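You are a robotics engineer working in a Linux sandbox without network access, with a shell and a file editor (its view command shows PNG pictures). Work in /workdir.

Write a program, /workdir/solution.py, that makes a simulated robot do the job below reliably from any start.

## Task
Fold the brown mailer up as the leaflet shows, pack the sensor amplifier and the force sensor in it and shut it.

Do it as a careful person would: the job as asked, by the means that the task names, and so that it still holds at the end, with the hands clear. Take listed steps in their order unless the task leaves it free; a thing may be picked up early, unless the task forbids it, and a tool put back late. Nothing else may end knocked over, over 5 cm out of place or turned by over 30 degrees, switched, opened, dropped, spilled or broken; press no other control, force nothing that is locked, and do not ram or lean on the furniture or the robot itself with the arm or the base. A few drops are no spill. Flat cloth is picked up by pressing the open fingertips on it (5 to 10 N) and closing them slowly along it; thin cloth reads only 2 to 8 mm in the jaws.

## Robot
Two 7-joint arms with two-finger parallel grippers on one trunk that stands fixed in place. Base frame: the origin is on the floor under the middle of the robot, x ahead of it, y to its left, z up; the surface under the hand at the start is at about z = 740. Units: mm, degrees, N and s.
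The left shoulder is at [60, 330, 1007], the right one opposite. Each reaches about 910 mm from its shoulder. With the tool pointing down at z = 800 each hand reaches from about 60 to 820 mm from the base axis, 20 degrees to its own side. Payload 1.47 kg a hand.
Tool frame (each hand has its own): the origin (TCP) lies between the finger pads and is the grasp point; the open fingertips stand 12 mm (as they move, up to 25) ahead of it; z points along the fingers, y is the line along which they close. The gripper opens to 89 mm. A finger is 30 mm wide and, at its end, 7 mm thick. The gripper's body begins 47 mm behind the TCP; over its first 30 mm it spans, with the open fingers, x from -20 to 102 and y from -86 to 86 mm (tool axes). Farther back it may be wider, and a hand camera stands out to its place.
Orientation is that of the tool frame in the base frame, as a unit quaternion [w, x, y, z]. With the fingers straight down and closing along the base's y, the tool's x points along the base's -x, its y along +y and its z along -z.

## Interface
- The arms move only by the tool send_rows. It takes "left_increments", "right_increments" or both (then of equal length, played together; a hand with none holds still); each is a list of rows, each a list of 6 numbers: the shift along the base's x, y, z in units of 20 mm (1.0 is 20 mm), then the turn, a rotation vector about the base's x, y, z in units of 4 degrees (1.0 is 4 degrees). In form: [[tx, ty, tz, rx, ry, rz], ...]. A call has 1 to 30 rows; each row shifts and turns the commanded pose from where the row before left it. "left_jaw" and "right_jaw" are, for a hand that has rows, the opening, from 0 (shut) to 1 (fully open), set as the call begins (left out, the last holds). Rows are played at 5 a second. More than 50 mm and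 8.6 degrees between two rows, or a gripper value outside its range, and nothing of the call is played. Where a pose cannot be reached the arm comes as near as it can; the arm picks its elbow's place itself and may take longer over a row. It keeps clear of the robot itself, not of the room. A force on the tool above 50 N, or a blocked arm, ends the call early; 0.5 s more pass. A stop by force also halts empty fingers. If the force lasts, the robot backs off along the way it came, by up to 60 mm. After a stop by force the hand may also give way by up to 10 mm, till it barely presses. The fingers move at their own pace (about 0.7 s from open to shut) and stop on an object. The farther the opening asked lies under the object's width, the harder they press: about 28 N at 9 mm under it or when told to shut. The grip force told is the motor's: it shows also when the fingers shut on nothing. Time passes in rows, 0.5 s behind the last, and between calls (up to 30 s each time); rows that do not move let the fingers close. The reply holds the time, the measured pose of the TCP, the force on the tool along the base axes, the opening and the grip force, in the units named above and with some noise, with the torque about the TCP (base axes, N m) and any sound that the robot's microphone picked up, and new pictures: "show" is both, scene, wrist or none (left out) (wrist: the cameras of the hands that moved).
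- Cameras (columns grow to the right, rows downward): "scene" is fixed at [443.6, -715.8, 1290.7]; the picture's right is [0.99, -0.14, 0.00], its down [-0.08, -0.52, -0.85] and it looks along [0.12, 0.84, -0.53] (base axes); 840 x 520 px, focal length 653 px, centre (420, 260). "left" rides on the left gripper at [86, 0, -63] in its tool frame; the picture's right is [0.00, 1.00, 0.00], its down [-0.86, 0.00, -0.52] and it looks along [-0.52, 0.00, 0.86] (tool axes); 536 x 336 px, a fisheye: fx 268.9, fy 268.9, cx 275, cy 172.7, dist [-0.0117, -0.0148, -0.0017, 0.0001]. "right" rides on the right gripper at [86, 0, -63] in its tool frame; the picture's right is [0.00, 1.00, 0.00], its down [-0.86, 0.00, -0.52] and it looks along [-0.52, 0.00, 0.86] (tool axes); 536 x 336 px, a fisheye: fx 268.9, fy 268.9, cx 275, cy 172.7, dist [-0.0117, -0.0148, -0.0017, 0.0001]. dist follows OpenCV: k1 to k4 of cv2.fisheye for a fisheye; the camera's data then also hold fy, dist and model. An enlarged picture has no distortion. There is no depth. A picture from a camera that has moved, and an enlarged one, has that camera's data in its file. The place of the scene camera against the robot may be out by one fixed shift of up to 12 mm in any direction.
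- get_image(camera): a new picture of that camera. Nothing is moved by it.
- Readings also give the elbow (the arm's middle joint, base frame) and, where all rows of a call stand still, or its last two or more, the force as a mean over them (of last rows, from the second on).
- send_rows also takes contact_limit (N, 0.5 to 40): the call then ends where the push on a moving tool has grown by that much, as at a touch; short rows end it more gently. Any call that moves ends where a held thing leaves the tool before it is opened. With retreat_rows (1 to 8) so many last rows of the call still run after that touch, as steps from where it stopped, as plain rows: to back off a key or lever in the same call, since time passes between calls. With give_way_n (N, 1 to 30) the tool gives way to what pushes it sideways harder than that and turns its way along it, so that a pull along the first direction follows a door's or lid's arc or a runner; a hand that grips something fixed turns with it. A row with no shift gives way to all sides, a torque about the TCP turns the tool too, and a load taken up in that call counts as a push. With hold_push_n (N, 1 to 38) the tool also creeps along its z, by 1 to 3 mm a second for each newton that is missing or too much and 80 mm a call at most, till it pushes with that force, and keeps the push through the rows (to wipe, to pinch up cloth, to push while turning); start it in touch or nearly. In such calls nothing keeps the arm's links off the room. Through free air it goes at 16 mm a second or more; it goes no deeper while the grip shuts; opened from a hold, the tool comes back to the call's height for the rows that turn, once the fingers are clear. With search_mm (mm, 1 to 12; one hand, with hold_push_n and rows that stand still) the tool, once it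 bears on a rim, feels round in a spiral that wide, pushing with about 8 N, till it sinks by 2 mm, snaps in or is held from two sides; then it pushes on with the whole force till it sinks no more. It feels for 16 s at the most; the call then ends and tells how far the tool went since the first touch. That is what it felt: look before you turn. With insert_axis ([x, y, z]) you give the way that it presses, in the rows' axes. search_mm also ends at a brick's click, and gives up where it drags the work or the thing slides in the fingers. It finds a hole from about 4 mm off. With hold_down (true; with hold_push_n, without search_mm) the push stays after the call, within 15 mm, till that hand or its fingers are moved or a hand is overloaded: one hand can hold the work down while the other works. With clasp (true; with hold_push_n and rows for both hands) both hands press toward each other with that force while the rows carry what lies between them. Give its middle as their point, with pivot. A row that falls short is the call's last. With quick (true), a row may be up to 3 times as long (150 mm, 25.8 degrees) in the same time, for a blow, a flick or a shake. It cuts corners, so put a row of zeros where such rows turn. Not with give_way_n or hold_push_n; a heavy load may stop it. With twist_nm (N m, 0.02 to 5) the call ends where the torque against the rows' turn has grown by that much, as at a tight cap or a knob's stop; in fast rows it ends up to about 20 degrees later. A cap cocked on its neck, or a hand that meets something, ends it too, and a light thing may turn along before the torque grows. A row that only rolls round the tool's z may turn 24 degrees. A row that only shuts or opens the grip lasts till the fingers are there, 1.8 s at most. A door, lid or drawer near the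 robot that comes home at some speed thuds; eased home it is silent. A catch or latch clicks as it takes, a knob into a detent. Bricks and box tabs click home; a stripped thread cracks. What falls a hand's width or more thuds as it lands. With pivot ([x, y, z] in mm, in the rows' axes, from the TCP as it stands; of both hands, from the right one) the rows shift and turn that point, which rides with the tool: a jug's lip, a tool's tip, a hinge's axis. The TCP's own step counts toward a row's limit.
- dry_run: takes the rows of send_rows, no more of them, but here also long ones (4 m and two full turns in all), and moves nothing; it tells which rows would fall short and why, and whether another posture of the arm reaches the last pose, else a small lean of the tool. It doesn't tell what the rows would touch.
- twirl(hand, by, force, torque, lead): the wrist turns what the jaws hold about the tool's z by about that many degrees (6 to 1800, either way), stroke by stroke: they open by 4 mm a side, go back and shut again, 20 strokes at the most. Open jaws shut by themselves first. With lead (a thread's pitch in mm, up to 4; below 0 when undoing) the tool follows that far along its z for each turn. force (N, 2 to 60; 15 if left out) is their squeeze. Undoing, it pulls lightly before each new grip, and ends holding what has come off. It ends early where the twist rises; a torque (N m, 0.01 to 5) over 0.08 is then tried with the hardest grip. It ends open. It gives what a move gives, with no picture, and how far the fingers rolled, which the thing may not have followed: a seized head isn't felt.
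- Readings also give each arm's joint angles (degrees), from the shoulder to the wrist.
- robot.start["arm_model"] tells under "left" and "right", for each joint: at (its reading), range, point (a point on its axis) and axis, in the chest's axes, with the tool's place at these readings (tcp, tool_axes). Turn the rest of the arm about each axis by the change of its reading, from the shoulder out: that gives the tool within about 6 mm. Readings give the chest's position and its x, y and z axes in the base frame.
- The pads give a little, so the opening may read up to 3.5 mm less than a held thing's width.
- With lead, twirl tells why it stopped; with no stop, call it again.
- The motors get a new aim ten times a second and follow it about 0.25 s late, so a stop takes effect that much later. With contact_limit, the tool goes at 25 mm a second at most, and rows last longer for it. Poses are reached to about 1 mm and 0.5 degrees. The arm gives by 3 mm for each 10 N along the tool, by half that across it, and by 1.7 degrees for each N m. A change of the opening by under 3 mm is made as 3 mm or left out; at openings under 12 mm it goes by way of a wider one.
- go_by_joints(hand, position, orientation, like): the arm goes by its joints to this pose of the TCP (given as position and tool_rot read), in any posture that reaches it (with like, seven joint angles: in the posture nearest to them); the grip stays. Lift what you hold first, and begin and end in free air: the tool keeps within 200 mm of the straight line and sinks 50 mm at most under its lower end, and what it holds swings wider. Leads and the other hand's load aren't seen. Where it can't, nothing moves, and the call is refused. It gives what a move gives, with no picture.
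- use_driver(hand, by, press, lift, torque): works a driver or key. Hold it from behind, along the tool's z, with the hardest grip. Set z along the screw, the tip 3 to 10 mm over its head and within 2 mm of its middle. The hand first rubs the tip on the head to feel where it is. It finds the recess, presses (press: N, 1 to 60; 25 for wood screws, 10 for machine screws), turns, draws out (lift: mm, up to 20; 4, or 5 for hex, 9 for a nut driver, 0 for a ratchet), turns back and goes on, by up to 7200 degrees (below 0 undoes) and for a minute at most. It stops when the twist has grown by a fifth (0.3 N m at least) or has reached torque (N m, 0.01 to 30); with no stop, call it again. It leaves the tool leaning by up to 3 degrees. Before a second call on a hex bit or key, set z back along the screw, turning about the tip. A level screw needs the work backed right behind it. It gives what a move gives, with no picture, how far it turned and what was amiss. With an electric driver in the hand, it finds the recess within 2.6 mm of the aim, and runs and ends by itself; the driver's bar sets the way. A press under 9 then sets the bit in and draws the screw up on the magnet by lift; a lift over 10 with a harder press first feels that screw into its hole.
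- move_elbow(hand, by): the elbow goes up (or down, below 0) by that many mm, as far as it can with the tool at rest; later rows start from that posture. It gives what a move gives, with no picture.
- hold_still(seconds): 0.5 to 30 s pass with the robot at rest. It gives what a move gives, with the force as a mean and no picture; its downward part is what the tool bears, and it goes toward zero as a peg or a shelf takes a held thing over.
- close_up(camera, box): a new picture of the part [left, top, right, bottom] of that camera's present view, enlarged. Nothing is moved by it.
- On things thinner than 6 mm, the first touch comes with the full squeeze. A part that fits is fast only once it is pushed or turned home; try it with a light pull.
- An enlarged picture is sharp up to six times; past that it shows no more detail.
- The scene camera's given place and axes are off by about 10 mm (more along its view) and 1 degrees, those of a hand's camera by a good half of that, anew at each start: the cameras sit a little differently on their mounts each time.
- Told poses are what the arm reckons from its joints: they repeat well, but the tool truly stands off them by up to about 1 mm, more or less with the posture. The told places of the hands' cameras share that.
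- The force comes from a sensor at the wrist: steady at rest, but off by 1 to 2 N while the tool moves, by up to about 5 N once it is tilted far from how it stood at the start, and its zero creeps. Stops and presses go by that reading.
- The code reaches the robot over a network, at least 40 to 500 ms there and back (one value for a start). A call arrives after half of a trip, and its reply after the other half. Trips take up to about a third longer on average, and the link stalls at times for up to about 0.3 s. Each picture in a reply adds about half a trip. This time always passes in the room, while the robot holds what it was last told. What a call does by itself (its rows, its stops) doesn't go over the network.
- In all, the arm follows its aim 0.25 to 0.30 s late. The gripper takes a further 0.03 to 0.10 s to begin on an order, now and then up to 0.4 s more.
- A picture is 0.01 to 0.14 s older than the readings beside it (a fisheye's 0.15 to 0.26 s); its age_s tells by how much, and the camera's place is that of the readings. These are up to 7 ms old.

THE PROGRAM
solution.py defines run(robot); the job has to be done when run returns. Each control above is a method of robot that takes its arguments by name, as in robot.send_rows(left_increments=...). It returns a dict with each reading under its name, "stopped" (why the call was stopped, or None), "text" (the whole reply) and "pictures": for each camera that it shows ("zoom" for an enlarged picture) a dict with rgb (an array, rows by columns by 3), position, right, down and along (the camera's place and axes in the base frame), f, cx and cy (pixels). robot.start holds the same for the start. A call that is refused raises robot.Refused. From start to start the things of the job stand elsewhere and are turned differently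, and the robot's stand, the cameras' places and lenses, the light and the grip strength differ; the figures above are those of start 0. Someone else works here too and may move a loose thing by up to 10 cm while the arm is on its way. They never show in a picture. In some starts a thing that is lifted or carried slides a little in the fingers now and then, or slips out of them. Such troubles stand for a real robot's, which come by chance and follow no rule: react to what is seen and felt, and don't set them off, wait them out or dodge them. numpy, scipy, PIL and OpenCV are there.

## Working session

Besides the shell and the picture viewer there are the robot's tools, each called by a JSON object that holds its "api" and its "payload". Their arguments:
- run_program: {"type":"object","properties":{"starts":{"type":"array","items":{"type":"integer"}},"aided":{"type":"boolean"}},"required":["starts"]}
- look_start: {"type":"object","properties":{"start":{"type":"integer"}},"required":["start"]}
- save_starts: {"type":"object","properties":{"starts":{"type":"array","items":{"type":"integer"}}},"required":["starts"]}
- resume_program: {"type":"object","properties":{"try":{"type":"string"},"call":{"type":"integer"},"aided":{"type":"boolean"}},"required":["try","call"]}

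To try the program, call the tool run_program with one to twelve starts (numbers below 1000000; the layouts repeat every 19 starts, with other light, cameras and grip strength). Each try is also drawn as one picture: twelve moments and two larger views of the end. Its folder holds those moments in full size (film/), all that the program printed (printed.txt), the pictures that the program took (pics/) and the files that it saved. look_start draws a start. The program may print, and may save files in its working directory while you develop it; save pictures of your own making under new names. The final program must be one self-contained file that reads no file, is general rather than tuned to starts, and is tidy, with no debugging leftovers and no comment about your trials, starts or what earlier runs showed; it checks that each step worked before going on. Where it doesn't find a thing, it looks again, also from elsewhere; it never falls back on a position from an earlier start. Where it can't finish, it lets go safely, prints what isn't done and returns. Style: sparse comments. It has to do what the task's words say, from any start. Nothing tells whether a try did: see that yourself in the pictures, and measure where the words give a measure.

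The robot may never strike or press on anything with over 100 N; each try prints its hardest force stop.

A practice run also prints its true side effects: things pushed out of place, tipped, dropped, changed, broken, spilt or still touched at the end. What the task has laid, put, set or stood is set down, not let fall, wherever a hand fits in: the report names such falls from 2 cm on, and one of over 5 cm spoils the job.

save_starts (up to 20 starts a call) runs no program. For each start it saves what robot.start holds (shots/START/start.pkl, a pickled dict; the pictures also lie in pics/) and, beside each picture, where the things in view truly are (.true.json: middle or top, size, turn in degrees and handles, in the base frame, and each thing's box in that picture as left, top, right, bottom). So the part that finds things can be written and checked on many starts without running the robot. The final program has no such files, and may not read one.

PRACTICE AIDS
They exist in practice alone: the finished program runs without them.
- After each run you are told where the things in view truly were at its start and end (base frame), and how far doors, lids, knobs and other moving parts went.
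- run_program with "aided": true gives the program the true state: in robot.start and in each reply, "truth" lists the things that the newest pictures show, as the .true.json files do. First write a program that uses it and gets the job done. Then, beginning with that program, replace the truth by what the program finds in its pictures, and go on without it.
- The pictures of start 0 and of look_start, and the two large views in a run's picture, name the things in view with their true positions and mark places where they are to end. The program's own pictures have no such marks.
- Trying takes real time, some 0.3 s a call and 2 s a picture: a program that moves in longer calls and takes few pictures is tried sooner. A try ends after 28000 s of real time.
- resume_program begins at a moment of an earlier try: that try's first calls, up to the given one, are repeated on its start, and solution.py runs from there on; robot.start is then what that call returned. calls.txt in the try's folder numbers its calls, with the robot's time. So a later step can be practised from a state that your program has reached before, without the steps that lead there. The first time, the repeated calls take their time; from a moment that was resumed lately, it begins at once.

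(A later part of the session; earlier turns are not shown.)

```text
truly, parts that move: brown mailer right back ear turns from 90 (shut) to 0 (open) degrees: 0 at the start, 0 to 144.5 on the way, 89.4 at the end; brown mailer right lid wing turns from 90 (shut) to 0 (open) degrees: 0 at the start, -0.4 to 149.8 on the way, 89 at the end; brown mailer right inner wall turns from 90 (shut) to 0 (open) degrees: -0 at the start, -0 to 109.4 on the way, 92.6 at the end; brown mailer right wall top turns from 90 (shut) to 0 (open) degrees: -0 at the start, -0 to 88 on the way, 86.6 at the end; brown mailer right outer wall turns from 90 (shut) to 0 (open) degrees: 0 at the start, -2.9 to 90.4 on the way, 89.5 at the end; brown mailer left front ear turns from 90 (shut) to 0 (open) degrees: -0 at the start, -5.6 to 141.4 on the way, 89.4 at the end; brown mailer left inner wall turns from 90 (shut) to 0 (open) degrees: -0 at the start, -0 to 105.5 on the way, 85.9 at the end; brown mailer back wall turns from 90 (shut) to 0 (open) degrees: -0 at the start, -0.1 to 91.3 on the way, 91.2 at the end
The mailer is folded, packed and shut.

start 3: the program ran to its end; ended at 558 s after 317 calls; force stops 1, the hardest at 62 N; side effects: mailer lid is still touched; mailer flap is still touched; picture: runs/049_start3/film.png
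truly, at the start (base frame, mm): brown mailer middle [510.0, 39.0, 741.0], turned -129.0 degrees; sensor amplifier middle [723.0, 140.0, 748.0], turned -111.0 degrees; brown mailer inside top [513.0, 37.0, 742.0], turned -129.0 degrees; force sensor middle [726.0, -203.0, 749.0], turned -150.0 degrees; red bridge middle [528.0, 380.0, 745.0], turned -75.0 degrees; lobed disc middle [543.0, -694.0, 745.0], turned -70.0 degrees; brown mailer left front ear middle [514.0, 162.0, 741.0], turned to -0.0 degrees (shut 90.0, open 0.0); brass cam middle [532.0, -777.0, 751.0], turned -117.0 degrees; end cap middle [623.0, 350.0, 747.0], turned -90.0 degrees; brown mailer left inner wall middle [617.0, 174.0, 741.0], turned to -0.0 degrees (shut 90.0, open 0.0); brown mailer left wall top middle [598.0, 150.0, 741.0], turned to -0.0 degrees (shut 90.0, open 0.0); brown mailer left outer wall middle [579.0, 125.0, 741.0], turned to -0.0 degrees (shut 90.0, open 0.0); output flange middle [633.0, -700.0, 767.0], turned -90.0 degrees; end cap middle [623.0, 405.0, 747.0], turned -90.0 degrees; drive cover middle [598.0, -579.0, 749.0], turned -115.0 degrees; brown mailer front wall middle [452.0, 86.0, 741.0], turned to 0.0 degrees (shut 90.0, open 0.0)
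truly, at the end (base frame, mm): brown mailer middle [431.0, -113.0, 843.0], turned -92.0 degrees; sensor amplifier middle [423.0, -78.0, 850.0], turned -180.0 degrees; brown mailer inside top [435.0, -113.0, 845.0], turned -92.0 degrees; force sensor middle [427.0, -140.0, 852.0], turned -161.0 degrees; brown mailer tuck flap middle [435.0, -113.0, 992.0], turned to 109.3 degrees (shut 90.0, open 0.0); brown mailer lid middle [460.0, -114.0, 956.0], turned to -12.5 degrees (shut 90.0, open 0.0); brown mailer right lid wing middle [437.0, -186.0, 956.0], turned to 87.4 degrees (shut 90.0, open 0.0); brown mailer left lid wing middle [441.0, -37.0, 956.0], turned to 80.4 degrees (shut 90.0, open 0.0); brown mailer back wall middle [468.0, -114.0, 884.0], turned to 88.0 degrees (shut 90.0, open 0.0); brown mailer right wall top middle [413.0, -191.0, 899.0], turned to 86.2 degrees (shut 90.0, open 0.0); brown mailer left wall top middle [417.0, -34.0, 898.0], turned to 97.6 degrees (shut 90.0, open 0.0); brown mailer right inner wall middle [421.0, -189.0, 872.0], turned to 93.1 degrees (shut 90.0, open 0.0); brown mailer front wall middle [379.0, -112.0, 857.0], turned to 89.6 degrees (shut 90.0, open 0.0); brown mailer left back ear middle [452.0, -35.0, 877.0], turned to 89.4 degrees (shut 90.0, open 0.0); brown mailer left inner wall middle [425.0, -37.0, 871.0], turned to 81.7 degrees (shut 90.0, open 0.0); brown mailer left outer wall middle [425.0, -32.0, 871.0], turned to 89.6 degrees (shut 90.0, open 0.0)
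truly, parts that move: brown mailer left front ear turns from 90 (shut) to 0 (open) degrees: -0 at the start, -5.3 to 140.6 on the way, 89.4 at the end; brown mailer left inner wall turns from 90 (shut) to 0 (open) degrees: -0 at the start, -0 to 106.4 on the way, 81.7 at the end; brown mailer left wall top turns from 90 (shut) to 0 (open) degrees: -0 at the start, -0 to 102.6 on the way, 97.6 at the end; brown mailer left outer wall turns from 90 (shut) to 0 (open) degrees: -0 at the start, -2.8 to 90.4 on the way, 89.6 at the end; brown mailer front wall turns from 90 (shut) to 0 (open) degrees: 0 at the start, -34.1 to 142.5 on the way, 89.6 at the end; brown mailer right inner wall turns from 90 (shut) to 0 (open) degrees: -0 at the start, -0 to 108.7 on the way, 93.1 at the end; brown mailer right lid wing turns from 90 (shut) to 0 (open) degrees: 0 at the start, -0.3 to 150.4 on the way, 87.4 at the end; brown mailer right back ear turns from 90 (shut) to 0 (open) degrees: 0 at the start, 0 to 146.9 on the way, 89.4 at the end
Stopped because a hand ran into something. Not done: shutting the lid.

start 4: the program ran to its end; ended at 792 s after 444 calls; force stops 0; side effects: none; picture: runs/049_start4/film.png
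truly, at the start (base frame, mm): brown mailer middle [490.0, -86.0, 741.0], turned -130.0 degrees; sensor amplifier middle [556.0, 241.0, 748.0], turned 156.0 degrees; brown mailer inside top [493.0, -88.0, 742.0], turned -130.0 degrees; force sensor middle [544.0, -281.0, 751.0], turned 60.0 degrees; brown mailer left front ear middle [496.0, 37.0, 741.0], turned to -0.0 degrees (shut 90.0, open 0.0); brown mailer front wall middle [432.0, -38.0, 741.0], turned to 0.0 degrees (shut 90.0, open 0.0); brown mailer left wall top middle [580.0, 23.0, 741.0], turned to -0.0 degrees (shut 90.0, open 0.0); brown mailer left inner wall middle [599.0, 47.0, 741.0], turned to -0.0 degrees (shut 90.0, open 0.0); brown mailer left outer wall middle [560.0, -1.0, 741.0], turned to -0.0 degrees (shut 90.0, open 0.0); brown mailer right wall top middle [400.0, -195.0, 741.0], turned to -0.0 degrees (shut 90.0, open 0.0); brown mailer right inner wall middle [380.0, -218.0, 741.0], turned to -0.0 degrees (shut 90.0, open 0.0); brown mailer right outer wall middle [420.0, -170.0, 741.0], turned to -0.0 degrees (shut 90.0, open 0.0); brown mailer right back ear middle [483.0, -208.0, 741.0], turned to 0.0 degrees (shut 90.0, open 0.0); brown mailer right front ear middle [371.0, -115.0, 741.0], turned to 0.0 degrees (shut 90.0, open 0.0); brown mailer right lid wing middle [545.0, -253.0, 741.0], turned to -0.0 degrees (shut 90.0, open 0.0); red bridge middle [528.0, 380.0, 745.0], turned -75.0 degrees
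truly, at the end (base frame, mm): brown mailer left wall top middle [466.0, 23.0, 799.0], turned to 92.1 degrees (shut 90.0, open 0.0); brown mailer right wall top middle [466.0, -135.0, 799.0], turned to 84.8 degrees (shut 90.0, open 0.0); brown mailer left outer wall middle [466.0, 25.0, 770.0], turned to 89.5 degrees (shut 90.0, open 0.0); brown mailer left lid wing middle [466.0, 17.0, 775.0], turned to 89.0 degrees (shut 90.0, open 0.0); brown mailer right outer wall middle [466.0, -137.0, 770.0], turned to 89.5 degrees (shut 90.0, open 0.0); brown mailer right lid wing middle [467.0, -128.0, 775.0], turned to 90.3 degrees (shut 90.0, open 0.0); brown mailer left inner wall middle [466.0, 20.0, 770.0], turned to 87.2 degrees (shut 90.0, open 0.0); brown mailer right inner wall middle [466.0, -132.0, 771.0], turned to 94.4 degrees (shut 90.0, open 0.0); brown mailer lid middle [466.0, -56.0, 797.0], turned to 91.5 degrees (shut 90.0, open 0.0); brown mailer front wall middle [420.0, -56.0, 769.0], turned to 89.2 degrees (shut 90.0, open 0.0); brown mailer back wall middle [511.0, -56.0, 770.0], turned to 91.2 degrees (shut 90.0, open 0.0); red bridge middle [528.0, 380.0, 745.0], turned -75.0 degrees; end cap middle [623.0, 350.0, 747.0], turned -90.0 degrees; end cap middle [623.0, 405.0, 747.0], turned -90.0 degrees; drive cover middle [598.0, -579.0, 749.0], turned -115.0 degrees; mailer leaflet middle [865.0, -42.0, 873.0], turned -80.0 degrees
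truly, parts that move: brown mailer left front ear turns from 90 (shut) to 0 (open) degrees: -0 at the start, -4.3 to 145.3 on the way, 89.4 at the end; brown mailer front wall turns from 90 (shut) to 0 (open) degrees: 0 at the start, -33 to 141.4 on the way, 89.2 at the end; brown mailer left wall top turns from 90 (shut) to 0 (open) degrees: -0 at the start, -0 to 103.7 on the way, 92.1 at the end; brown mailer left inner wall turns from 90 (shut) to 0 (open) degrees: -0 at the start, -0 to 106.2 on the way, 87.2 at the end; brown mailer left outer wall turns from 90 (shut) to 0 (open) degrees: -0 at the start, -2.9 to 90.4 on the way, 89.5 at the end; brown mailer right wall top turns from 90 (shut) to 0 (open) degrees: -0 at the start, -0 to 87.5 on the way, 84.8 at the end; brown mailer right inner wall turns from 90 (shut) to 0 (open) degrees: -0 at the start, -0 to 108.8 on the way, 94.4 at the end; brown mailer right outer wall turns from 90 (shut) to 0 (open) degrees: -0 at the start, -3.1 to 90.4 on the way, 89.5 at the end
The mailer is folded, packed and shut.

start 5: the program ran to its end; ended at 628 s after 366 calls; force stops 1, the hardest at 50 N; side effects: none; picture: runs/049_start5/film.png
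truly, at the start (base frame, mm): brown mailer middle [491.0, 18.0, 741.0], turned -67.0 degrees; sensor amplifier middle [680.0, 228.0, 748.0], turned 6.0 degrees; brown mailer inside top [495.0, 19.0, 742.0], turned -67.0 degrees; force sensor middle [592.0, -187.0, 749.0], turned 70.0 degrees; brown mailer right inner wall middle [557.0, -141.0, 741.0], turned to -0.0 degrees (shut 90.0, open 0.0); brown mailer right wall top middle [545.0, -113.0, 741.0], turned to -0.0 degrees (shut 90.0, open 0.0); brown mailer right front ear middle [461.0, -101.0, 741.0], turned to 0.0 degrees (shut 90.0, open 0.0); brown mailer right outer wall middle [533.0, -84.0, 741.0], turned to 0.0 degrees (shut 90.0, open 0.0); brown mailer left inner wall middle [425.0, 177.0, 741.0], turned to 0.0 degrees (shut 90.0, open 0.0); brown mailer left wall top middle [437.0, 148.0, 741.0], turned to 0.0 degrees (shut 90.0, open 0.0); brown mailer left outer wall middle [449.0, 119.0, 741.0], turned to -0.0 degrees (shut 90.0, open 0.0); brown mailer right back ear middle [596.0, -45.0, 741.0], turned to 0.0 degrees (shut 90.0, open 0.0); brown mailer left back ear middle [521.0, 137.0, 741.0], turned to 0.0 degrees (shut 90.0, open 0.0); brown mailer left front ear middle [386.0, 81.0, 741.0], turned to -0.0 degrees (shut 90.0, open 0.0); brown mailer front wall middle [422.0, -11.0, 741.0], turned to -0.0 degrees (shut 90.0, open 0.0); brown mailer left lid wing middle [593.0, 162.0, 741.0], turned to 0.0 degrees (shut 90.0, open 0.0)
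truly, at the end (base frame, mm): brown mailer left wall top middle [468.0, 23.0, 799.0], turned to 93.5 degrees (shut 90.0, open 0.0); brown mailer right wall top middle [467.0, -134.0, 799.0], turned to 86.1 degrees (shut 90.0, open 0.0); brown mailer left outer wall middle [468.0, 25.0, 770.0], turned to 89.5 degrees (shut 90.0, open 0.0); brown mailer left lid wing middle [469.0, 17.0, 775.0], turned to 89.0 degrees (shut 90.0, open 0.0); brown mailer right outer wall middle [467.0, -137.0, 770.0], turned to 89.5 degrees (shut 90.0, open 0.0); brown mailer right lid wing middle [468.0, -128.0, 775.0], turned to 89.0 degrees (shut 90.0, open 0.0); brown mailer left inner wall middle [468.0, 20.0, 770.0], turned to 85.8 degrees (shut 90.0, open 0.0); brown mailer right inner wall middle [467.0, -131.0, 771.0], turned to 93.1 degrees (shut 90.0, open 0.0); brown mailer lid middle [468.0, -56.0, 797.0], turned to 91.5 degrees (shut 90.0, open 0.0); brown mailer front wall middle [421.0, -55.0, 769.0], turned to 89.2 degrees (shut 90.0, open 0.0); brown mailer back wall middle [513.0, -56.0, 770.0], turned to 91.2 degrees (shut 90.0, open 0.0); red bridge middle [528.0, 430.0, 745.0], turned -75.0 degrees; drive cover middle [598.0, -529.0, 749.0], turned -115.0 degrees; end cap middle [623.0, 400.0, 747.0], turned -90.0 degrees; end cap middle [623.0, 455.0, 747.0], turned -90.0 degrees; mailer leaflet middle [874.0, -20.0, 873.0], turned -88.0 degrees
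truly, parts that move: brown mailer right inner wall turns from 90 (shut) to 0 (open) degrees: -0 at the start, -0 to 106.5 on the way, 93.1 at the end; brown mailer right wall top turns from 90 (shut) to 0 (open) degrees: -0 at the start, -0 to 87.7 on the way, 86.1 at the end; brown mailer right front ear turns from 90 (shut) to 0 (open) degrees: 0 at the start, -4.8 to 143.4 on the way, 89.4 at the end; brown mailer right outer wall turns from 90 (shut) to 0 (open) degrees: 0 at the start, -3.1 to 90.4 on the way, 89.5 at the end; brown mailer left inner wall turns from 90 (shut) to 0 (open) degrees: 0 at the start, 0 to 106.3 on the way, 85.8 at the end; brown mailer left wall top turns from 90 (shut) to 0 (open) degrees: 0 at the start, 0 to 103.6 on the way, 93.5 at the end; brown mailer left outer wall turns from 90 (shut) to 0 (open) degrees: -0 at the start, -3 to 90.4 on the way, 89.5 at the end; brown mailer right back ear turns from 90 (shut) to 0 (open) degrees: 0 at the start, 0 to 145.7 on the way, 89.4 at the end
The mailer is folded, packed and shut.

start 6: the program ran to its end; ended at 759 s after 360 calls; force stops 0; side effects: none; picture: runs/049_start6/film.png
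truly, at the start (base frame, mm): brown mailer middle [475.0, -67.0, 741.0], turned -110.0 degrees; sensor amplifier middle [566.0, 207.0, 748.0], turned 20.0 degrees; brown mailer inside top [479.0, -68.0, 742.0], turned -110.0 degrees; force sensor middle [739.0, -210.0, 749.0], turned -99.0 degrees; lobed disc middle [543.0, -694.0, 745.0], turned -70.0 degrees; brown mailer left front ear middle [439.0, 50.0, 741.0], turned to -0.0 degrees (shut 90.0, open 0.0); brown mailer left inner wall middle [533.0, 95.0, 741.0], turned to -0.0 degrees (shut 90.0, open 0.0); brown mailer left wall top middle [522.0, 66.0, 741.0], turned to -0.0 degrees (shut 90.0, open 0.0); brass cam middle [532.0, -777.0, 751.0], turned -117.0 degrees; brown mailer left outer wall middle [512.0, 37.0, 741.0], turned to -0.0 degrees (shut 90.0, open 0.0); drive cover middle [598.0, -579.0, 749.0], turned -115.0 degrees; red bridge middle [528.0, 380.0, 745.0], turned -75.0 degrees; brown mailer front wall middle [405.0, -42.0, 741.0], turned to 0.0 degrees (shut 90.0, open 0.0); output flange middle [633.0, -700.0, 767.0], turned -90.0 degrees; brown mailer left back ear middle [577.0, 1.0, 741.0], turned to 0.0 degrees (shut 90.0, open 0.0); cam bearing middle [603.0, -775.0, 745.0], turned -90.0 degrees
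truly, at the end (base frame, mm): brown mailer left wall top middle [468.0, 21.0, 799.0], turned to 93.8 degrees (shut 90.0, open 0.0); brown mailer right wall top middle [461.0, -136.0, 799.0], turned to 87.1 degrees (shut 90.0, open 0.0); brown mailer left outer wall middle [468.0, 24.0, 770.0], turned to 89.5 degrees (shut 90.0, open 0.0); brown mailer left lid wing middle [468.0, 16.0, 775.0], turned to 89.0 degrees (shut 90.0, open 0.0); brown mailer right outer wall middle [461.0, -138.0, 770.0], turned to 89.5 degrees (shut 90.0, open 0.0); brown mailer right lid wing middle [462.0, -130.0, 775.0], turned to 90.3 degrees (shut 90.0, open 0.0); brown mailer left inner wall middle [467.0, 19.0, 770.0], turned to 85.5 degrees (shut 90.0, open 0.0); brown mailer right inner wall middle [461.0, -133.0, 771.0], turned to 92.2 degrees (shut 90.0, open 0.0); brown mailer lid middle [464.0, -57.0, 797.0], turned to 91.5 degrees (shut 90.0, open 0.0); brown mailer front wall middle [418.0, -55.0, 769.0], turned to 89.2 degrees (shut 90.0, open 0.0); brown mailer back wall middle [510.0, -59.0, 770.0], turned to 91.2 degrees (shut 90.0, open 0.0); red bridge middle [528.0, 380.0, 745.0], turned -75.0 degrees; end cap middle [623.0, 350.0, 747.0], turned -90.0 degrees; end cap middle [623.0, 405.0, 747.0], turned -90.0 degrees; drive cover middle [598.0, -579.0, 749.0], turned -115.0 degrees; mailer leaflet middle [905.0, 41.0, 873.0], turned -92.0 degrees
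truly, parts that move: brown mailer left front ear turns from 90 (shut) to 0 (open) degrees: -0 at the start, -4.6 to 145.8 on the way, 89.4 at the end; brown mailer left inner wall turns from 90 (shut) to 0 (open) degrees: -0 at the start, -0 to 108.6 on the way, 85.5 at the end; brown mailer left wall top turns from 90 (shut) to 0 (open) degrees: -0 at the start, -0 to 103.2 on the way, 93.8 at the end; brown mailer left outer wall turns from 90 (shut) to 0 (open) degrees: -0 at the start, -3.4 to 90.3 on the way, 89.5 at the end; brown mailer front wall turns from 90 (shut) to 0 (open) degrees: 0 at the start, -32.8 to 141.7 on the way, 89.2 at the end; brown mailer left back ear turns from 90 (shut) to 0 (open) degrees: 0 at the start, -0.4 to 145 on the way, 89.4 at the end; brown mailer right inner wall turns from 90 (shut) to 0 (open) degrees: -0 at the start, -0 to 108.1 on the way, 92.2 at the end; brown mailer right wall top turns from 90 (shut) to 0 (open) degrees: -0 at the start, -0 to 88.6 on the way, 87.1 at the end
The mailer is folded, packed and shut.

start 7: the program ran to its end; ended at 777 s after 401 calls; force stops 0; side effects: none; picture: runs/049_start7/film.png
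truly, at the start (base frame, mm): brown mailer middle [449.0, -135.0, 741.0], turned -122.0 degrees; sensor amplifier middle [647.0, 141.0, 748.0], turned -178.0 degrees; brown mailer inside top [452.0, -137.0, 742.0], turned -122.0 degrees; force sensor middle [663.0, -288.0, 750.0], turned -151.0 degrees; holder base middle [528.0, 500.0, 806.0], turned -90.0 degrees; holder leaflet middle [787.0, 500.0, 873.0], turned -90.0 degrees; brown mailer right wall top middle [374.0, -255.0, 741.0], turned to -0.0 degrees (shut 90.0, open 0.0); brown mailer right inner wall middle [358.0, -281.0, 741.0], turned to -0.0 degrees (shut 90.0, open 0.0); brown mailer right outer wall middle [391.0, -229.0, 741.0], turned to 0.0 degrees (shut 90.0, open 0.0); brown mailer right back ear middle [459.0, -257.0, 741.0], turned to 0.0 degrees (shut 90.0, open 0.0); end cap middle [573.0, 355.0, 747.0], turned -90.0 degrees; brown mailer right front ear middle [335.0, -180.0, 741.0], turned to -0.0 degrees (shut 90.0, open 0.0); brown mailer right lid wing middle [526.0, -294.0, 741.0], turned to 0.0 degrees (shut 90.0, open 0.0); red bridge middle [478.0, 330.0, 745.0], turned -75.0 degrees; brown mailer back wall middle [512.0, -175.0, 741.0], turned to 0.0 degrees (shut 90.0, open 0.0); brown mailer lid middle [575.0, -214.0, 741.0], turned to 0.0 degrees (shut 90.0, open 0.0)
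truly, at the end (base frame, mm): brown mailer left wall top middle [472.0, 21.0, 799.0], turned to 94.1 degrees (shut 90.0, open 0.0); brown mailer right wall top middle [472.0, -137.0, 799.0], turned to 85.7 degrees (shut 90.0, open 0.0); brown mailer left outer wall middle [472.0, 23.0, 770.0], turned to 89.6 degrees (shut 90.0, open 0.0); brown mailer left lid wing middle [473.0, 15.0, 775.0], turned to 89.0 degrees (shut 90.0, open 0.0); brown mailer right outer wall middle [472.0, -139.0, 770.0], turned to 89.5 degrees (shut 90.0, open 0.0); brown mailer right lid wing middle [473.0, -131.0, 775.0], turned to 89.0 degrees (shut 90.0, open 0.0); brown mailer left inner wall middle [472.0, 18.0, 770.0], turned to 85.2 degrees (shut 90.0, open 0.0); brown mailer right inner wall middle [472.0, -134.0, 771.0], turned to 93.5 degrees (shut 90.0, open 0.0); brown mailer lid middle [472.0, -58.0, 797.0], turned to 91.5 degrees (shut 90.0, open 0.0); brown mailer back wall middle [518.0, -58.0, 770.0], turned to 91.2 degrees (shut 90.0, open 0.0); brown mailer front wall middle [426.0, -58.0, 769.0], turned to 89.2 degrees (shut 90.0, open 0.0); end cap middle [573.0, 300.0, 747.0], turned -90.0 degrees; red bridge middle [478.0, 330.0, 745.0], turned -75.0 degrees; end cap middle [573.0, 355.0, 747.0], turned -90.0 degrees; mailer leaflet middle [862.0, -123.0, 873.0], turned -90.0 degrees; holder base middle [528.0, 500.0, 806.0], turned -90.0 degrees
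truly, parts that move: brown mailer right wall top turns from 90 (shut) to 0 (open) degrees: -0 at the start, -0 to 87.8 on the way, 85.7 at the end; brown mailer right inner wall turns from 90 (shut) to 0 (open) degrees: -0 at the start, -0 to 108.2 on the way, 93.5 at the end; brown mailer right outer wall turns from 90 (shut) to 0 (open) degrees: 0 at the start, -2.8 to 90.4 on the way, 89.5 at the end; brown mailer right back ear turns from 90 (shut) to 0 (open) degrees: 0 at the start, 0 to 144.7 on the way, 89.4 at the end; brown mailer right front ear turns from 90 (shut) to 0 (open) degrees: -0 at the start, -4.9 to 140 on the way, 89.4 at the end; brown mailer right lid wing turns from 90 (shut) to 0 (open) degrees: 0 at the start, -0.2 to 150.6 on the way, 89 at the end; brown mailer back wall turns from 90 (shut) to 0 (open) degrees: 0 at the start, 0 to 91.2 on the way, 91.2 at the end; brown mailer lid turns from 90 (shut) to 0 (open) degrees: 0 at the start, -1.1 to 91.5 on the way, 91.5 at the end
The mailer is folded, packed and shut.

start 8: the program ran to its end; ended at 732 s after 442 calls; force stops 2, the hardest at 50 N; side effects: none; picture: runs/049_start8/film.png
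truly, at the start (base frame, mm): brown mailer middle [438.0, -110.0, 741.0], turned -69.0 degrees; sensor amplifier middle [503.0, 167.0, 748.0], turned -162.0 degrees; brown mailer inside top [441.0, -109.0, 742.0], turned -69.0 degrees; force sensor middle [617.0, -254.0, 749.0], turned -75.0 degrees; brown mailer right inner wall middle [499.0, -271.0, 741.0], turned to -0.0 degrees (shut 90.0, open 0.0); brown mailer right wall top middle [488.0, -242.0, 741.0], turned to -0.0 degrees (shut 90.0, open 0.0); brown mailer right front ear middle [404.0, -228.0, 741.0], turned to -0.0 degrees (shut 90.0, open 0.0); brown mailer right outer wall middle [477.0, -213.0, 741.0], turned to -0.0 degrees (shut 90.0, open 0.0); brown mailer left inner wall middle [376.0, 51.0, 741.0], turned to -0.0 degrees (shut 90.0, open 0.0); brown mailer left wall top middle [387.0, 22.0, 741.0], turned to -0.0 degrees (shut 90.0, open 0.0); brown mailer left outer wall middle [398.0, -7.0, 741.0], turned to -0.0 degrees (shut 90.0, open 0.0); brown mailer right back ear middle [541.0, -176.0, 741.0], turned to 0.0 degrees (shut 90.0, open 0.0); brown mailer left back ear middle [471.0, 8.0, 741.0], turned to 0.0 degrees (shut 90.0, open 0.0); brown mailer left front ear middle [334.0, -44.0, 741.0], turned to -0.0 degrees (shut 90.0, open 0.0); brown mailer left lid wing middle [544.0, 31.0, 741.0], turned to 0.0 degrees (shut 90.0, open 0.0); brown mailer front wall middle [368.0, -137.0, 741.0], turned to 0.0 degrees (shut 90.0, open 0.0)
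truly, at the end (base frame, mm): brown mailer left wall top middle [465.0, 26.0, 799.0], turned to 94.0 degrees (shut 90.0, open 0.0); brown mailer right wall top middle [459.0, -131.0, 799.0], turned to 88.8 degrees (shut 90.0, open 0.0); brown mailer left outer wall middle [466.0, 28.0, 770.0], turned to 89.6 degrees (shut 90.0, open 0.0); brown mailer left lid wing middle [466.0, 20.0, 775.0], turned to 89.0 degrees (shut 90.0, open 0.0); brown mailer right outer wall middle [459.0, -134.0, 770.0], turned to 89.5 degrees (shut 90.0, open 0.0); brown mailer right lid wing middle [460.0, -126.0, 775.0], turned to 89.0 degrees (shut 90.0, open 0.0); brown mailer left inner wall middle [465.0, 23.0, 770.0], turned to 85.2 degrees (shut 90.0, open 0.0); brown mailer right inner wall middle [459.0, -129.0, 771.0], turned to 90.5 degrees (shut 90.0, open 0.0); brown mailer lid middle [462.0, -53.0, 797.0], turned to 91.5 degrees (shut 90.0, open 0.0); brown mailer front wall middle [416.0, -51.0, 769.0], turned to 89.2 degrees (shut 90.0, open 0.0); brown mailer back wall middle [508.0, -55.0, 770.0], turned to 91.2 degrees (shut 90.0, open 0.0); end cap middle [573.0, 300.0, 747.0], turned -90.0 degrees; red bridge middle [478.0, 330.0, 745.0], turned -75.0 degrees; end cap middle [573.0, 355.0, 747.0], turned -90.0 degrees; mailer leaflet middle [850.0, -102.0, 873.0], turned -90.0 degrees; holder base middle [528.0, 500.0, 806.0], turned -90.0 degrees
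truly, parts that move: brown mailer right inner wall turns from 90 (shut) to 0 (open) degrees: -0 at the start, -0 to 107 on the way, 90.5 at the end; brown mailer right wall top turns from 90 (shut) to 0 (open) degrees: -0 at the start, -0 to 89.9 on the way, 88.8 at the end; brown mailer right front ear turns from 90 (shut) to 0 (open) degrees: -0 at the start, -4.3 to 143.3 on the way, 89.4 at the end; brown mailer right outer wall turns from 90 (shut) to 0 (open) degrees: -0 at the start, -3.2 to 90.4 on the way, 89.5 at the end; brown mailer left inner wall turns from 90 (shut) to 0 (open) degrees: -0 at the start, -0 to 106 on the way, 85.2 at the end; brown mailer left wall top turns from 90 (shut) to 0 (open) degrees: -0 at the start, -0 to 103.8 on the way, 94 at the end; brown mailer left outer wall turns from 90 (shut) to 0 (open) degrees: -0 at the start, -2.9 to 90.4 on the way, 89.6 at the end; brown mailer right back ear turns from 90 (shut) to 0 (open) degrees: 0 at the start, 0 to 144.2 on the way, 89.4 at the end
The mailer is folded, packed and shut.

start 10: the program ran to its end; ended at 763 s after 401 calls; force stops 0; side effects: none; picture: runs/049_start10/film.png
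truly, at the start (base frame, mm): brown mailer middle [543.0, -39.0, 741.0], turned -117.0 degrees; sensor amplifier middle [687.0, 157.0, 748.0], turned 40.0 degrees; brown mailer inside top [547.0, -40.0, 742.0], turned -117.0 degrees; force sensor middle [677.0, -195.0, 751.0], turned 101.0 degrees; brown mailer right inner wall middle [464.0, -191.0, 741.0], turned to -0.0 degrees (shut 90.0, open 0.0); brown mailer right wall top middle [478.0, -164.0, 741.0], turned to -0.0 degrees (shut 90.0, open 0.0); brown mailer left front ear middle [523.0, 82.0, 741.0], turned to -0.0 degrees (shut 90.0, open 0.0); brown mailer right outer wall middle [493.0, -136.0, 741.0], turned to 0.0 degrees (shut 90.0, open 0.0); brown mailer right front ear middle [433.0, -92.0, 741.0], turned to 0.0 degrees (shut 90.0, open 0.0); brown mailer right back ear middle [563.0, -159.0, 741.0], turned to 0.0 degrees (shut 90.0, open 0.0); brown mailer front wall middle [477.0, -4.0, 741.0], turned to -0.0 degrees (shut 90.0, open 0.0); brown mailer left wall top middle [608.0, 87.0, 741.0], turned to 0.0 degrees (shut 90.0, open 0.0); brown mailer left outer wall middle [594.0, 59.0, 741.0], turned to 0.0 degrees (shut 90.0, open 0.0); brown mailer left inner wall middle [622.0, 114.0, 741.0], turned to -0.0 degrees (shut 90.0, open 0.0); red bridge middle [528.0, 380.0, 745.0], turned -75.0 degrees; brown mailer right lid wing middle [633.0, -190.0, 741.0], turned to 0.0 degrees (shut 90.0, open 0.0)
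truly, at the end (base frame, mm): brown mailer left wall top middle [468.0, 25.0, 799.0], turned to 93.7 degrees (shut 90.0, open 0.0); brown mailer right wall top middle [467.0, -133.0, 799.0], turned to 93.7 degrees (shut 90.0, open 0.0); brown mailer left outer wall middle [468.0, 27.0, 770.0], turned to 89.5 degrees (shut 90.0, open 0.0); brown mailer left lid wing middle [469.0, 19.0, 775.0], turned to 89.0 degrees (shut 90.0, open 0.0); brown mailer right outer wall middle [467.0, -135.0, 770.0], turned to 89.5 degrees (shut 90.0, open 0.0); brown mailer right lid wing middle [468.0, -127.0, 775.0], turned to 89.0 degrees (shut 90.0, open 0.0); brown mailer left inner wall middle [468.0, 22.0, 770.0], turned to 85.6 degrees (shut 90.0, open 0.0); brown mailer right inner wall middle [467.0, -130.0, 770.0], turned to 85.6 degrees (shut 90.0, open 0.0); brown mailer lid middle [467.0, -54.0, 797.0], turned to 91.5 degrees (shut 90.0, open 0.0); brown mailer back wall middle [513.0, -54.0, 770.0], turned to 91.2 degrees (shut 90.0, open 0.0); brown mailer front wall middle [421.0, -54.0, 769.0], turned to 89.2 degrees (shut 90.0, open 0.0); red bridge middle [528.0, 380.0, 745.0], turned -75.0 degrees; end cap middle [623.0, 350.0, 747.0], turned -90.0 degrees; end cap middle [623.0, 405.0, 747.0], turned -90.0 degrees; drive cover middle [598.0, -579.0, 749.0], turned -115.0 degrees; mailer leaflet middle [887.0, -81.0, 873.0], turned -89.0 degrees
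truly, parts that move: brown mailer right inner wall turns from 90 (shut) to 0 (open) degrees: -0 at the start, -0 to 106.1 on the way, 85.6 at the end; brown mailer right wall top turns from 90 (shut) to 0 (open) degrees: -0 at the start, -0 to 95.6 on the way, 93.7 at the end; brown mailer left front ear turns from 90 (shut) to 0 (open) degrees: -0 at the start, -4.3 to 141.6 on the way, 89.4 at the end; brown mailer right outer wall turns from 90 (shut) to 0 (open) degrees: 0 at the start, -3.1 to 90.4 on the way, 89.5 at the end; brown mailer right front ear turns from 90 (shut) to 0 (open) degrees: 0 at the start, -4.2 to 141.2 on the way, 89.4 at the end; brown mailer right back ear turns from 90 (shut) to 0 (open) degrees: 0 at the start, 0 to 145.6 on the way, 89.4 at the end; brown mailer front wall turns from 90 (shut) to 0 (open) degrees: -0 at the start, -34.9 to 141.5 on the way, 89.2 at the end; brown mailer left wall top turns from 90 (shut) to 0 (open) degrees: 0 at the start, 0 to 103.4 on the way, 93.7 at the end
The mailer is folded, packed and shut.
```

```bash
cd /workdir; sed -n '/== 1/,$p' runs/049_start1/dev.txt | cut -c1-200; echo ------; sed -n '/== 5/,$p' runs/049_start3/dev.txt | cut -c1-200; echo; grep -H "limit\|blocked\|!!\|gap #\|reach" runs/049*/dev.txt | cut -c10-190
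```

```text
== 1 raise_walls #84 t129 gap 91 slack 98
#91 [459.6 -41.5  -2.6] err [-1.4 -0.1  0.3] q0.84 
   up L [ 27.3 -25.9 8.4] F[-2.4 1.8 27.6] w0.0 R [-76.4 -40. 22.7] F[-4.7 0.4 -0.1] w40.7
   up L [ 27.7 -25.9 8.5] F[-1.7 1.5 27.4] w0.0 R [-29.5 -39.7 44.3] F[-1. -0.3 -0.6] w40.5
   pinch R [-44.1 -39.7 31.3] F[ 2.1 2. -0.2] w2.0
#112 [471.2 -57.5  -0.4] err [ 0.1 -1.1 -0.1] q0.97 front 90/90
   swing L [173.8 99.3 11.3] F[-2.5 1. 19.9] w0.0 R [133.6 -39.8 85. ] F[2. 1.2 6.4] w2.0
#125 [472.3 -58.2  -0.2] err [ 0.3 -1.1 -0.2] q0.93 back 73/72 lid -1/0
     front 90
   front L [ 16.5 124.6 11.7] F[-2.5 1. 24. ] w0.0 R [ 1.8 20.4 32. ] F[0.3 0.1 2.4] w20.0
#139 [473.5 -58.7   0.3] err [-0.4 -1.1  0.2] q1.06 front 84/84 back 73/72 lid -1/0
== 2 fold_ears #141 t241 gap 15 slack 28
#144 [467.8 -55.3  -0.2] err [ 0.  -1.   0.1] q1.01 back 73/72 lid -1/-0
     front 87
  #145 the left forearm leant on something, up to 32 N | row 15 (left hand): the arm was blocked
  #150 the left forearm leant on something, up to 9 N
  #151 the left forearm leant on something, up to 6 N
#154 [465.3 -54.3  -0.6] err [-2.4  0.4 -0.4] q1.00 back 72 lid 0 left back ear 0/0
  #158 the left forearm leant on something, up to 37 N | hardest press of base, trunk or arm so far: 37 N | row 15 (left hand): the arm was blocked (forearm on something outside); the commanded pose i
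  #159 the left forearm leant on something, up to 9 N | hardest press of base, trunk or arm so far: 37 N
  #160 the left forearm leant on something, up to 10 N | hardest press of base, trunk or arm so far: 37 N
  #161 the left forearm leant on something, up to 9 N | hardest press of base, trunk or arm so far: 37 N
  #162 the left forearm leant on something, up to 8 N | hardest press of base, trunk or arm so far: 37 N
  #163 the left forearm leant on something, up to 8 N | hardest press of base, trunk or arm so far: 37 N
  #164 hardest press of base, trunk or arm so far: 37 N
  #165 hardest press of base, trunk or arm so far: 37 N
  #166 hardest press of base, trunk or arm so far: 37 N
#167 [463.4 -55.   -0.9] err [-2.2  0.  -0.3] q0.99 back 72 lid -0 left back ear 2/0
  #168 hardest press of base, trunk or arm so far: 37 N
  #169 hardest press of base, trunk or arm so far: 37 N
  #170 hardest press of base, trunk or arm so far: 37 N
  #171 the left forearm leant on something, up to 60 N | hardest press of base, trunk or arm so far: 55 N | row 15 (left hand): the arm was blocked (forearm on something outside); the commanded pose i
  #172 the left forearm leant on something, up to 5 N | hardest press of base, trunk or arm so far: 55 N
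  #173 the left forearm leant on something, up to 9 N | hardest press of base, trunk or arm so far: 55 N
  #174 the left forearm leant on something, up to 9 N | hardest press of base, trunk or arm so far: 55 N
  #175 the left forearm leant on something, up to 7 N | hardest press of base, trunk or arm so far: 55 N
  #176 the left forearm leant on something, up to 10 N | hardest press of base, trunk or arm so far: 55 N
  #177 hardest press of base, trunk or arm so far: 55 N
  #178 hardest press of base, trunk or arm so far: 55 N
  #179 hardest press of base, trunk or arm so far: 55 N
#180 [462.  -55.4  -1.1] err [-2.   0.3 -0.2] q1.00 back 71 lid 1 left back ear 2/0
  #181 hardest press of base, trunk or arm so far: 55 N
  #182 hardest press of base, trunk or arm so far: 55 N
Stopped because the left back ear panel would not stay folded. Not done: folding the ears in; rolling the side walls over; packing the amplifier and the force sensor; folding the lid's wings and tuck;
------
== 5 fold_flaps #270 t470 gap 999 slack 26
#274 [466.3 -53.4  -1.7] err [1.  0.9 0.1] q1.00 back 90 lid -1
#308 [467.7 -53.   -1.6] err [1.3 1.  0.2] q1.04 lid -1 tuck 72/72 left wing 84/82 right wing 88/88
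     Linner 86
== 6 shut #308 t541 gap 64 slack 100
  #313 row 2 (right hand): the force on the tool passed its limit at 62 N (the readings are from after the
Stopped because a hand ran into something. Not done: shutting the lid.

start0/dev.txt:  #310 row 1 (left hand): the force on the tool passed its limit at 50 N (the readings are from after the 
start1/dev.txt:  #145 the left forearm leant on something, up to 32 N | row 15 (left hand): the arm was blocked
start1/dev.txt:  #158 the left forearm leant on something, up to 37 N | hardest press of base, trunk or arm so far: 37 N | row 15 (left hand): the arm was blocked (forearm on someth
start1/dev.txt:  #171 the left forearm leant on something, up to 60 N | hardest press of base, trunk or arm so far: 55 N | row 15 (left hand): the arm was blocked (forearm on someth
start2/dev.txt:  #298 row 1 (left hand): the force on the tool passed its limit at 50 N (the readings are from after the 
start3/dev.txt:  #313 row 2 (right hand): the force on the tool passed its limit at 62 N (the readings are from after the
start5/dev.txt:  #251 row 1 (left hand): the force on the tool passed its limit at 50 N (the readings are from after the 
start8/dev.txt:  #247 row 1 (right hand): the force on the tool passed its limit at 50 N (the readings are from after the
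start8/dev.txt:  #327 row 1 (left hand): the force on the tool passed its limit at 50 N (the readings are from after the 
```

View /workdir/runs/049_start1/film.png

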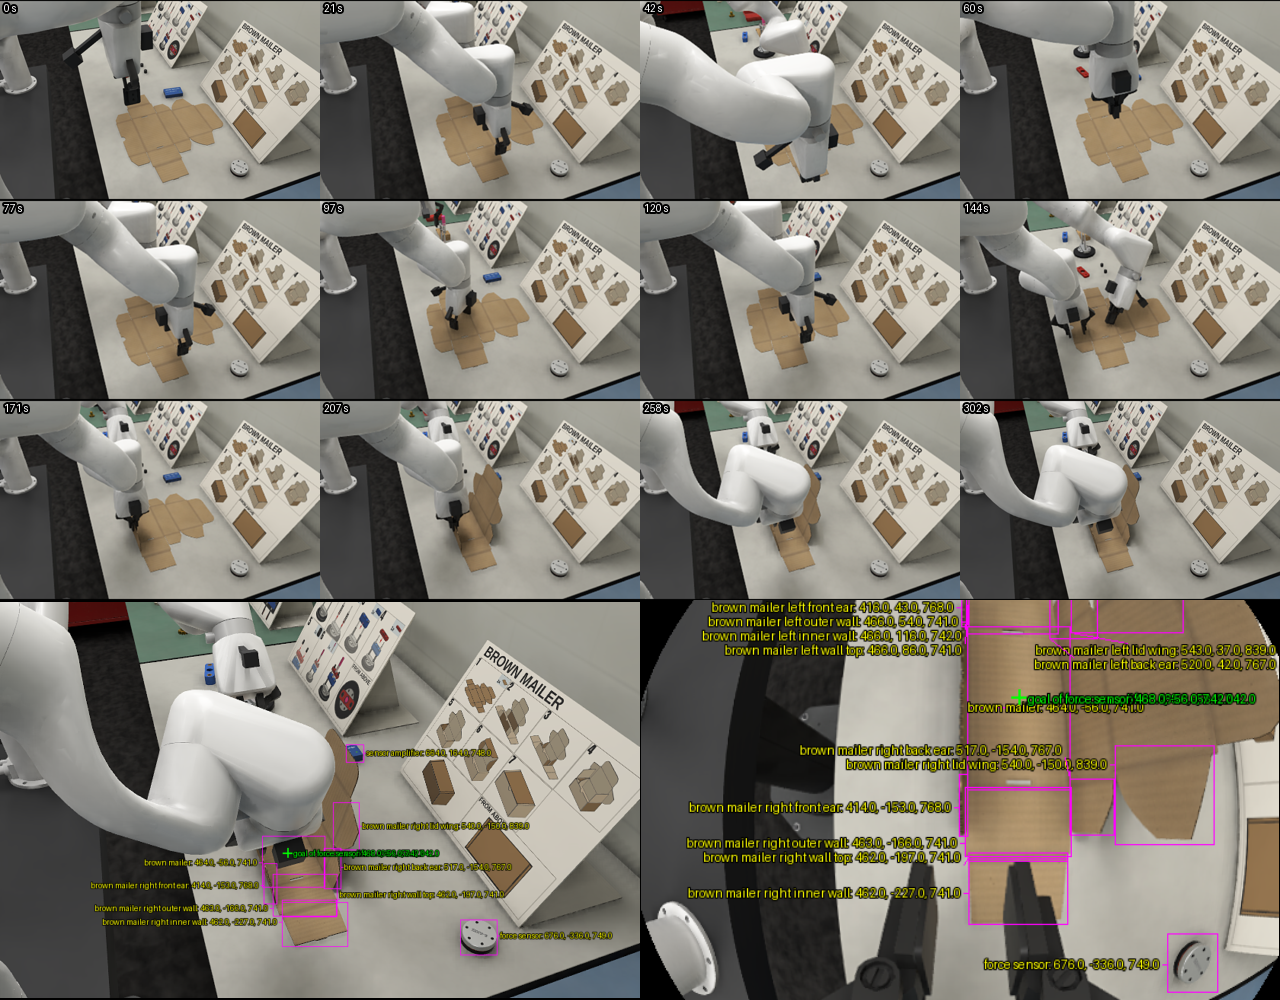

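View /workdir/runs/049_start3/film.png

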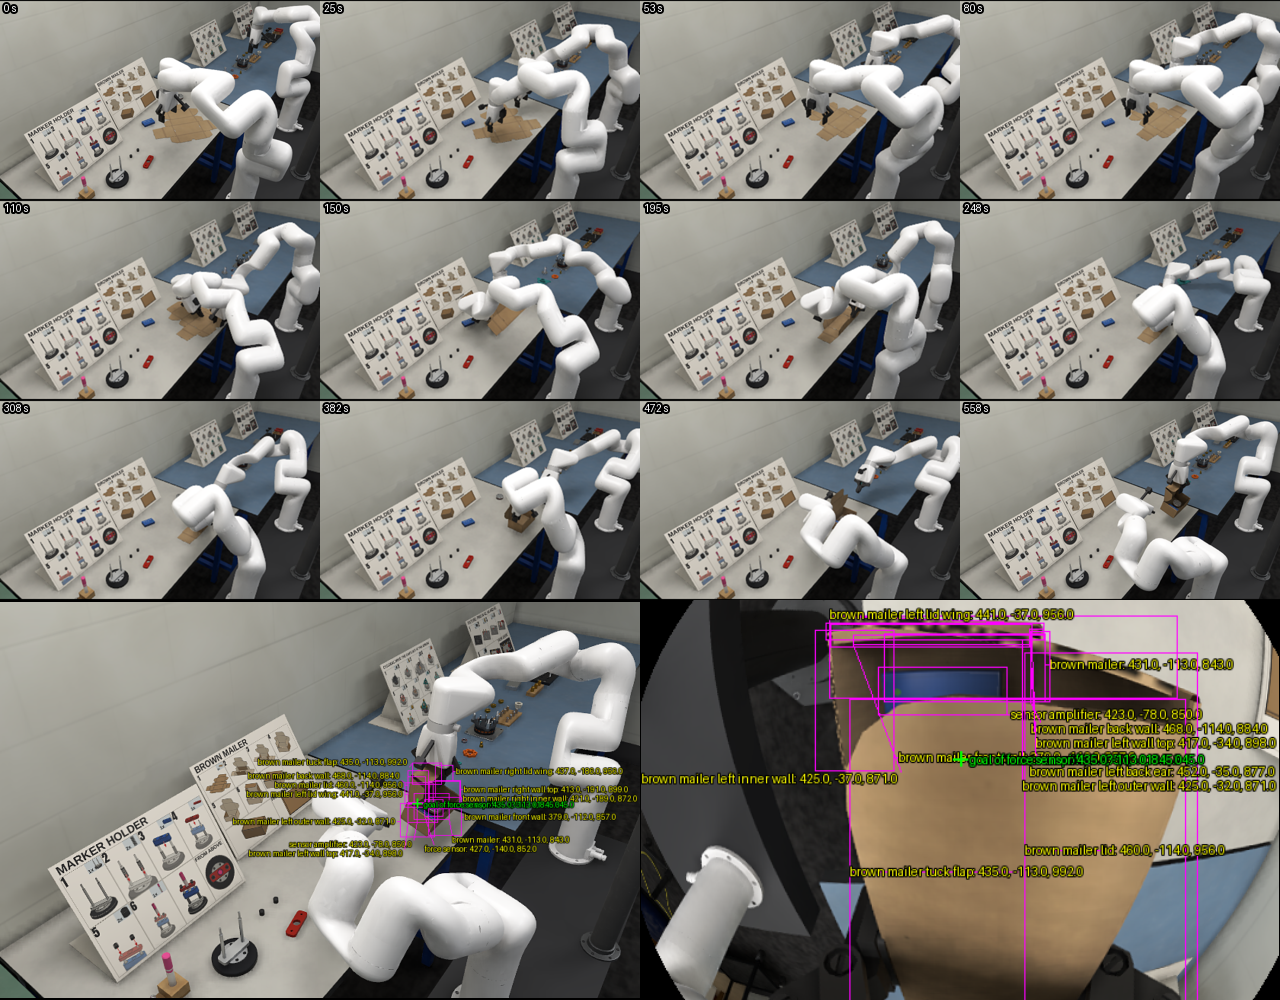

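```bash
cd /workdir; for s in 0 8 10; do sed -n '/== 3/,/== 4/p' runs/049_start$s/dev.txt | cut -c1-150; done; grep -h "slid\|squeeze" runs/049_start{2,3,4,5,6,7}/dev.txt | cut -c1-100 | paste - - 
```

```text
== 3 roll_sides #239 t503 gap 84 slack 158
#245 [468.  -53.9  -0.9] err [ 0.9 -0.2 -0.5] q1.03 back 84/84 lid -1/-0
     Rfe 81 Rwing 2
#248 [467.8 -53.8  -0.9] err [ 0.8 -0.2 -0.5] q1.02 back 84/84 lid -1/-0
   shut L [-48.4 37.6 36.7] F[-0.3 1.4 0.8] w2.0 R [ 0.1 -77.9 13.2] F[-0.7 -3. -0.3] w6.4
   slid R [ 3.5 -77.3 9.1] F[ 1.6 -5.5 25.4] w6.4
    squeeze 0.1 16.0
   seat R [ -2.6 -66.8 50.3] F[-4. -2.7 13.8] w0.0
  #278 heard: click
   seat R [ -2.3 -66.4 50. ] F[-5.1 -2.3 17.5] w0.0
#284 [467.8 -54.6  -0.8] err [ 0.5 -1.  -0.1] q1.01 right outer 90/90 lid -1
     Rbe 89 Rfe 89 Rinner 93 Rtop 86
#290 [466.8 -55.8  -0.7] err [ 0.  -2.  -0.4] q1.04 back 89/88 lid -1/-0
     Router 90
   shut L [-0.3 78.7 13.9] F[0.5 3.6 2. ] w6.4 R [-47.2 -37.6 36.5] F[-0.2 -3.2 0.1] w2.0
  #308 heard: click
   slid L [ 5.2 77.6 10.3] F[-1.9 10.7 35.2] w6.4
  #310 row 1 (left hand): the force on the tool passed its limit at 50 N (the readings are from after the 
#319 [467.6 -60.6  -0.7] err [ 0.6 -1.6  0.2] q1.00 left outer 89/90 lid 2
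     Lbe 89 Lfe 89 Linner 85 Ltop 94
== 4 pack #319 t645 gap 21 slack 187
== 3 roll_sides #218 t381 gap 83 slack 157
#224 [469.8 -53.6  -0.6] err [-0.1  0.1  0.2] q1.00 back 84/83 lid -1/-0
     Rfe 81 Rwing 2
#227 [469.9 -53.5  -0.6] err [-0.   0.2  0.2] q1.00 back 84/83 lid -1/-0
   shut L [-48.8 36.4 36.8] F[-0.8 2. 0.2] w2.0 R [ -0.2 -78.1 13.4] F[ 0.5 -1.9 -0.6] w6.5
   slid R [ 3.5 -77.5 9.5] F[-1.2 -7.5 31.1] w6.5
  #247 row 1 (right hand): the force on the tool passed its limit at 50 N (the readings are from after the
#256 [470.  -49.9  -0.6] err [ 0.  -0.2  0.3] q0.97 right outer 87/90 right top 90/76 right inner 90/103 lid -5
     Rbe 89 Rfe 89
   shut L [-47.9 38.2 36.7] F[-0.3 -0.2 0.5] w2.0 R [ 0. -78. 13.3] F[ 0.1 -0.8 -0.6] w6.5
   slid R [ 3.6 -77.1 9.5] F[ 0.5 -6.9 30.9] w6.5
    squeeze 1.4 16.3
  #278 row 3 (right hand): the held thing left the tool
  #282 heard: click
   slid R [ 3.9 -76.8 9.7] F[-0.5 -6.1 31.5] w6.5
    squeeze 1.1 16.0
  #286 row 3 (right hand): the held thing left the tool
   slid R [ 3.7 -77.2 9. ] F[-0.1 -8.6 31.7] w6.5
    squeeze 1.1 16.0
#301 [469.9 -49.9  -1.1] err [-0.8  0.1 -0. ] q1.01 right outer 90/90 lid -0
     Rinner 90 Rtop 89
#307 [468.8 -51.7  -1. ] err [-1.  -2.4 -0. ] q1.04 back 89/88 lid -0/-0
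     Router 90
   shut L [ 0. 79.6 13.8] F[0.5 2.8 1.4] w6.5 R [-47. -36.8 36.7] F[-0.5 -3.8 -0.3] w2.0
  #325 heard: click
   slid L [ 3.8 78.3 9.2] F[-1.1 11.4 32.2] w6.5
  #327 row 1 (left hand): the force on the tool passed its limit at 50 N (the readings are from after the 
#336 [468.3 -56.   -0.8] err [-1.1 -2.   0.2] q1.00 left outer 89/90 lid 1
     Lbe 89 Lfe 89 Linner 85 Ltop 94
== 4 pack #336 t543 gap 20 slack 183
== 3 roll_sides #196 t389 gap 84 slack 154
#202 [470.9 -53.6  -0.3] err [0.8 1.1 0.1] q1.03 back 85/84 lid -1/-0
     Rfe 81 Rwing 2
#205 [470.9 -53.6  -0.3] err [0.8 1.1 0.1] q1.03 back 85/84 lid -1/-0
   shut L [-49.3 36.3 36.8] F[0.9 2. 1.4] w1.9 R [ 0.2 -78.7 14.1] F[ 1.3 -3.3 -0.5] w6.5
  #224 heard: click
   slid R [ 4.8 -77.2 9.8] F[ 1.1 -9.1 32. ] w6.5
    squeeze 1.3 16.4
  #228 row 3 (right hand): the held thing left the tool
   slid R [ 4. -77.3 9.5] F[ 0.4 -7.9 31.6] w6.5
    squeeze 1.3 16.4
  #236 row 3 (right hand): the held thing left the tool
   slid R [ 3.6 -77.4 9.6] F[ 1.4 -8.4 32.5] w6.5
    squeeze 1.1 16.4
#251 [471.  -53.7  -0.2] err [ 0.7  0.3 -0.1] q1.02 right outer 90/90 lid 0
     Rbe 89 Rfe 89 Rinner 85 Rtop 94
#257 [471.5 -54.7  -0. ] err [ 0.7 -0.6  0.2] q1.03 back 90/89 lid -1/-0
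     Router 90
   shut L [ 0.4 78.6 14.3] F[0.5 2.3 1.2] w6.5 R [-48. -37.9 37.2] F[-0.1 -3.3 -0.4] w1.9
  #275 heard: click
   slid L [ 4.3 77.3 9.5] F[-1.4 9.9 32.2] w6.8
    squeeze 1.0 16.1
  #280 row 3 (left hand): the held thing left the tool
   slid L [ 4.1 77. 9.9] F[-1.2 10.2 32.7] w6.5
    squeeze 0.8 16.1
#295 [471.1 -54.9   0.2] err [ 0.8 -0.6  0.4] q0.96 left outer 89/90 lid 2
     Lbe 89 Lfe 89 Linner 84 Ltop 95
== 4 pack #295 t548 gap 20 slack 180
   slid R [ 4.1 -77. 11.6] F[ 0.4 -8.5 32.4] w6.2	    squeeze 0.8 16.4
   slid L [ 4.2 77.6 15.9] F[-4.5 14.1 39.5] w6.2	   slid R [ 2.6 -77.7 18.1] F[-3.3 -7.9 23.6] w6.8
    squeeze 0.1 15.6	   slid L [ 4. 77.2 9.6] F[ 0.5 7.1 30.3] w6.5
    squeeze 0.9 16.3	   slid R [ 3.9 -77.1 9.4] F[ 3.1 -6.9 31.5] w6.5
    squeeze 0.6 16.4	   slid L [ 1.5 78.1 25.7] F[0.8 1.2 0.6] w6.5
    squeeze 0.1 15.5	   slid R [ 2.4 -78.4 24.5] F[ 0.8 -0.9 0.6] w6.3
    squeeze 0.0 15.7	   slid L [ 4.6 78. 12.9] F[-1.5 14.2 37.7] w6.3
   slid R [ 3.8 -77.6 9.2] F[-0.1 -6.7 28.6] w6.8	    squeeze 0.4 16.3
   slid L [ 1.6 77.5 25.8] F[-0.3 2.5 0.6] w6.5	    squeeze 0.1 15.6
   slid R [ 3. -77.3 24.8] F[-1.1 -1. -0.1] w6.4	    squeeze 0.1 15.2
   slid L [ 1.3 77.1 27.2] F[-0.8 -0.6 -0.7] w6.4	    squeeze 0.0 15.6
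```

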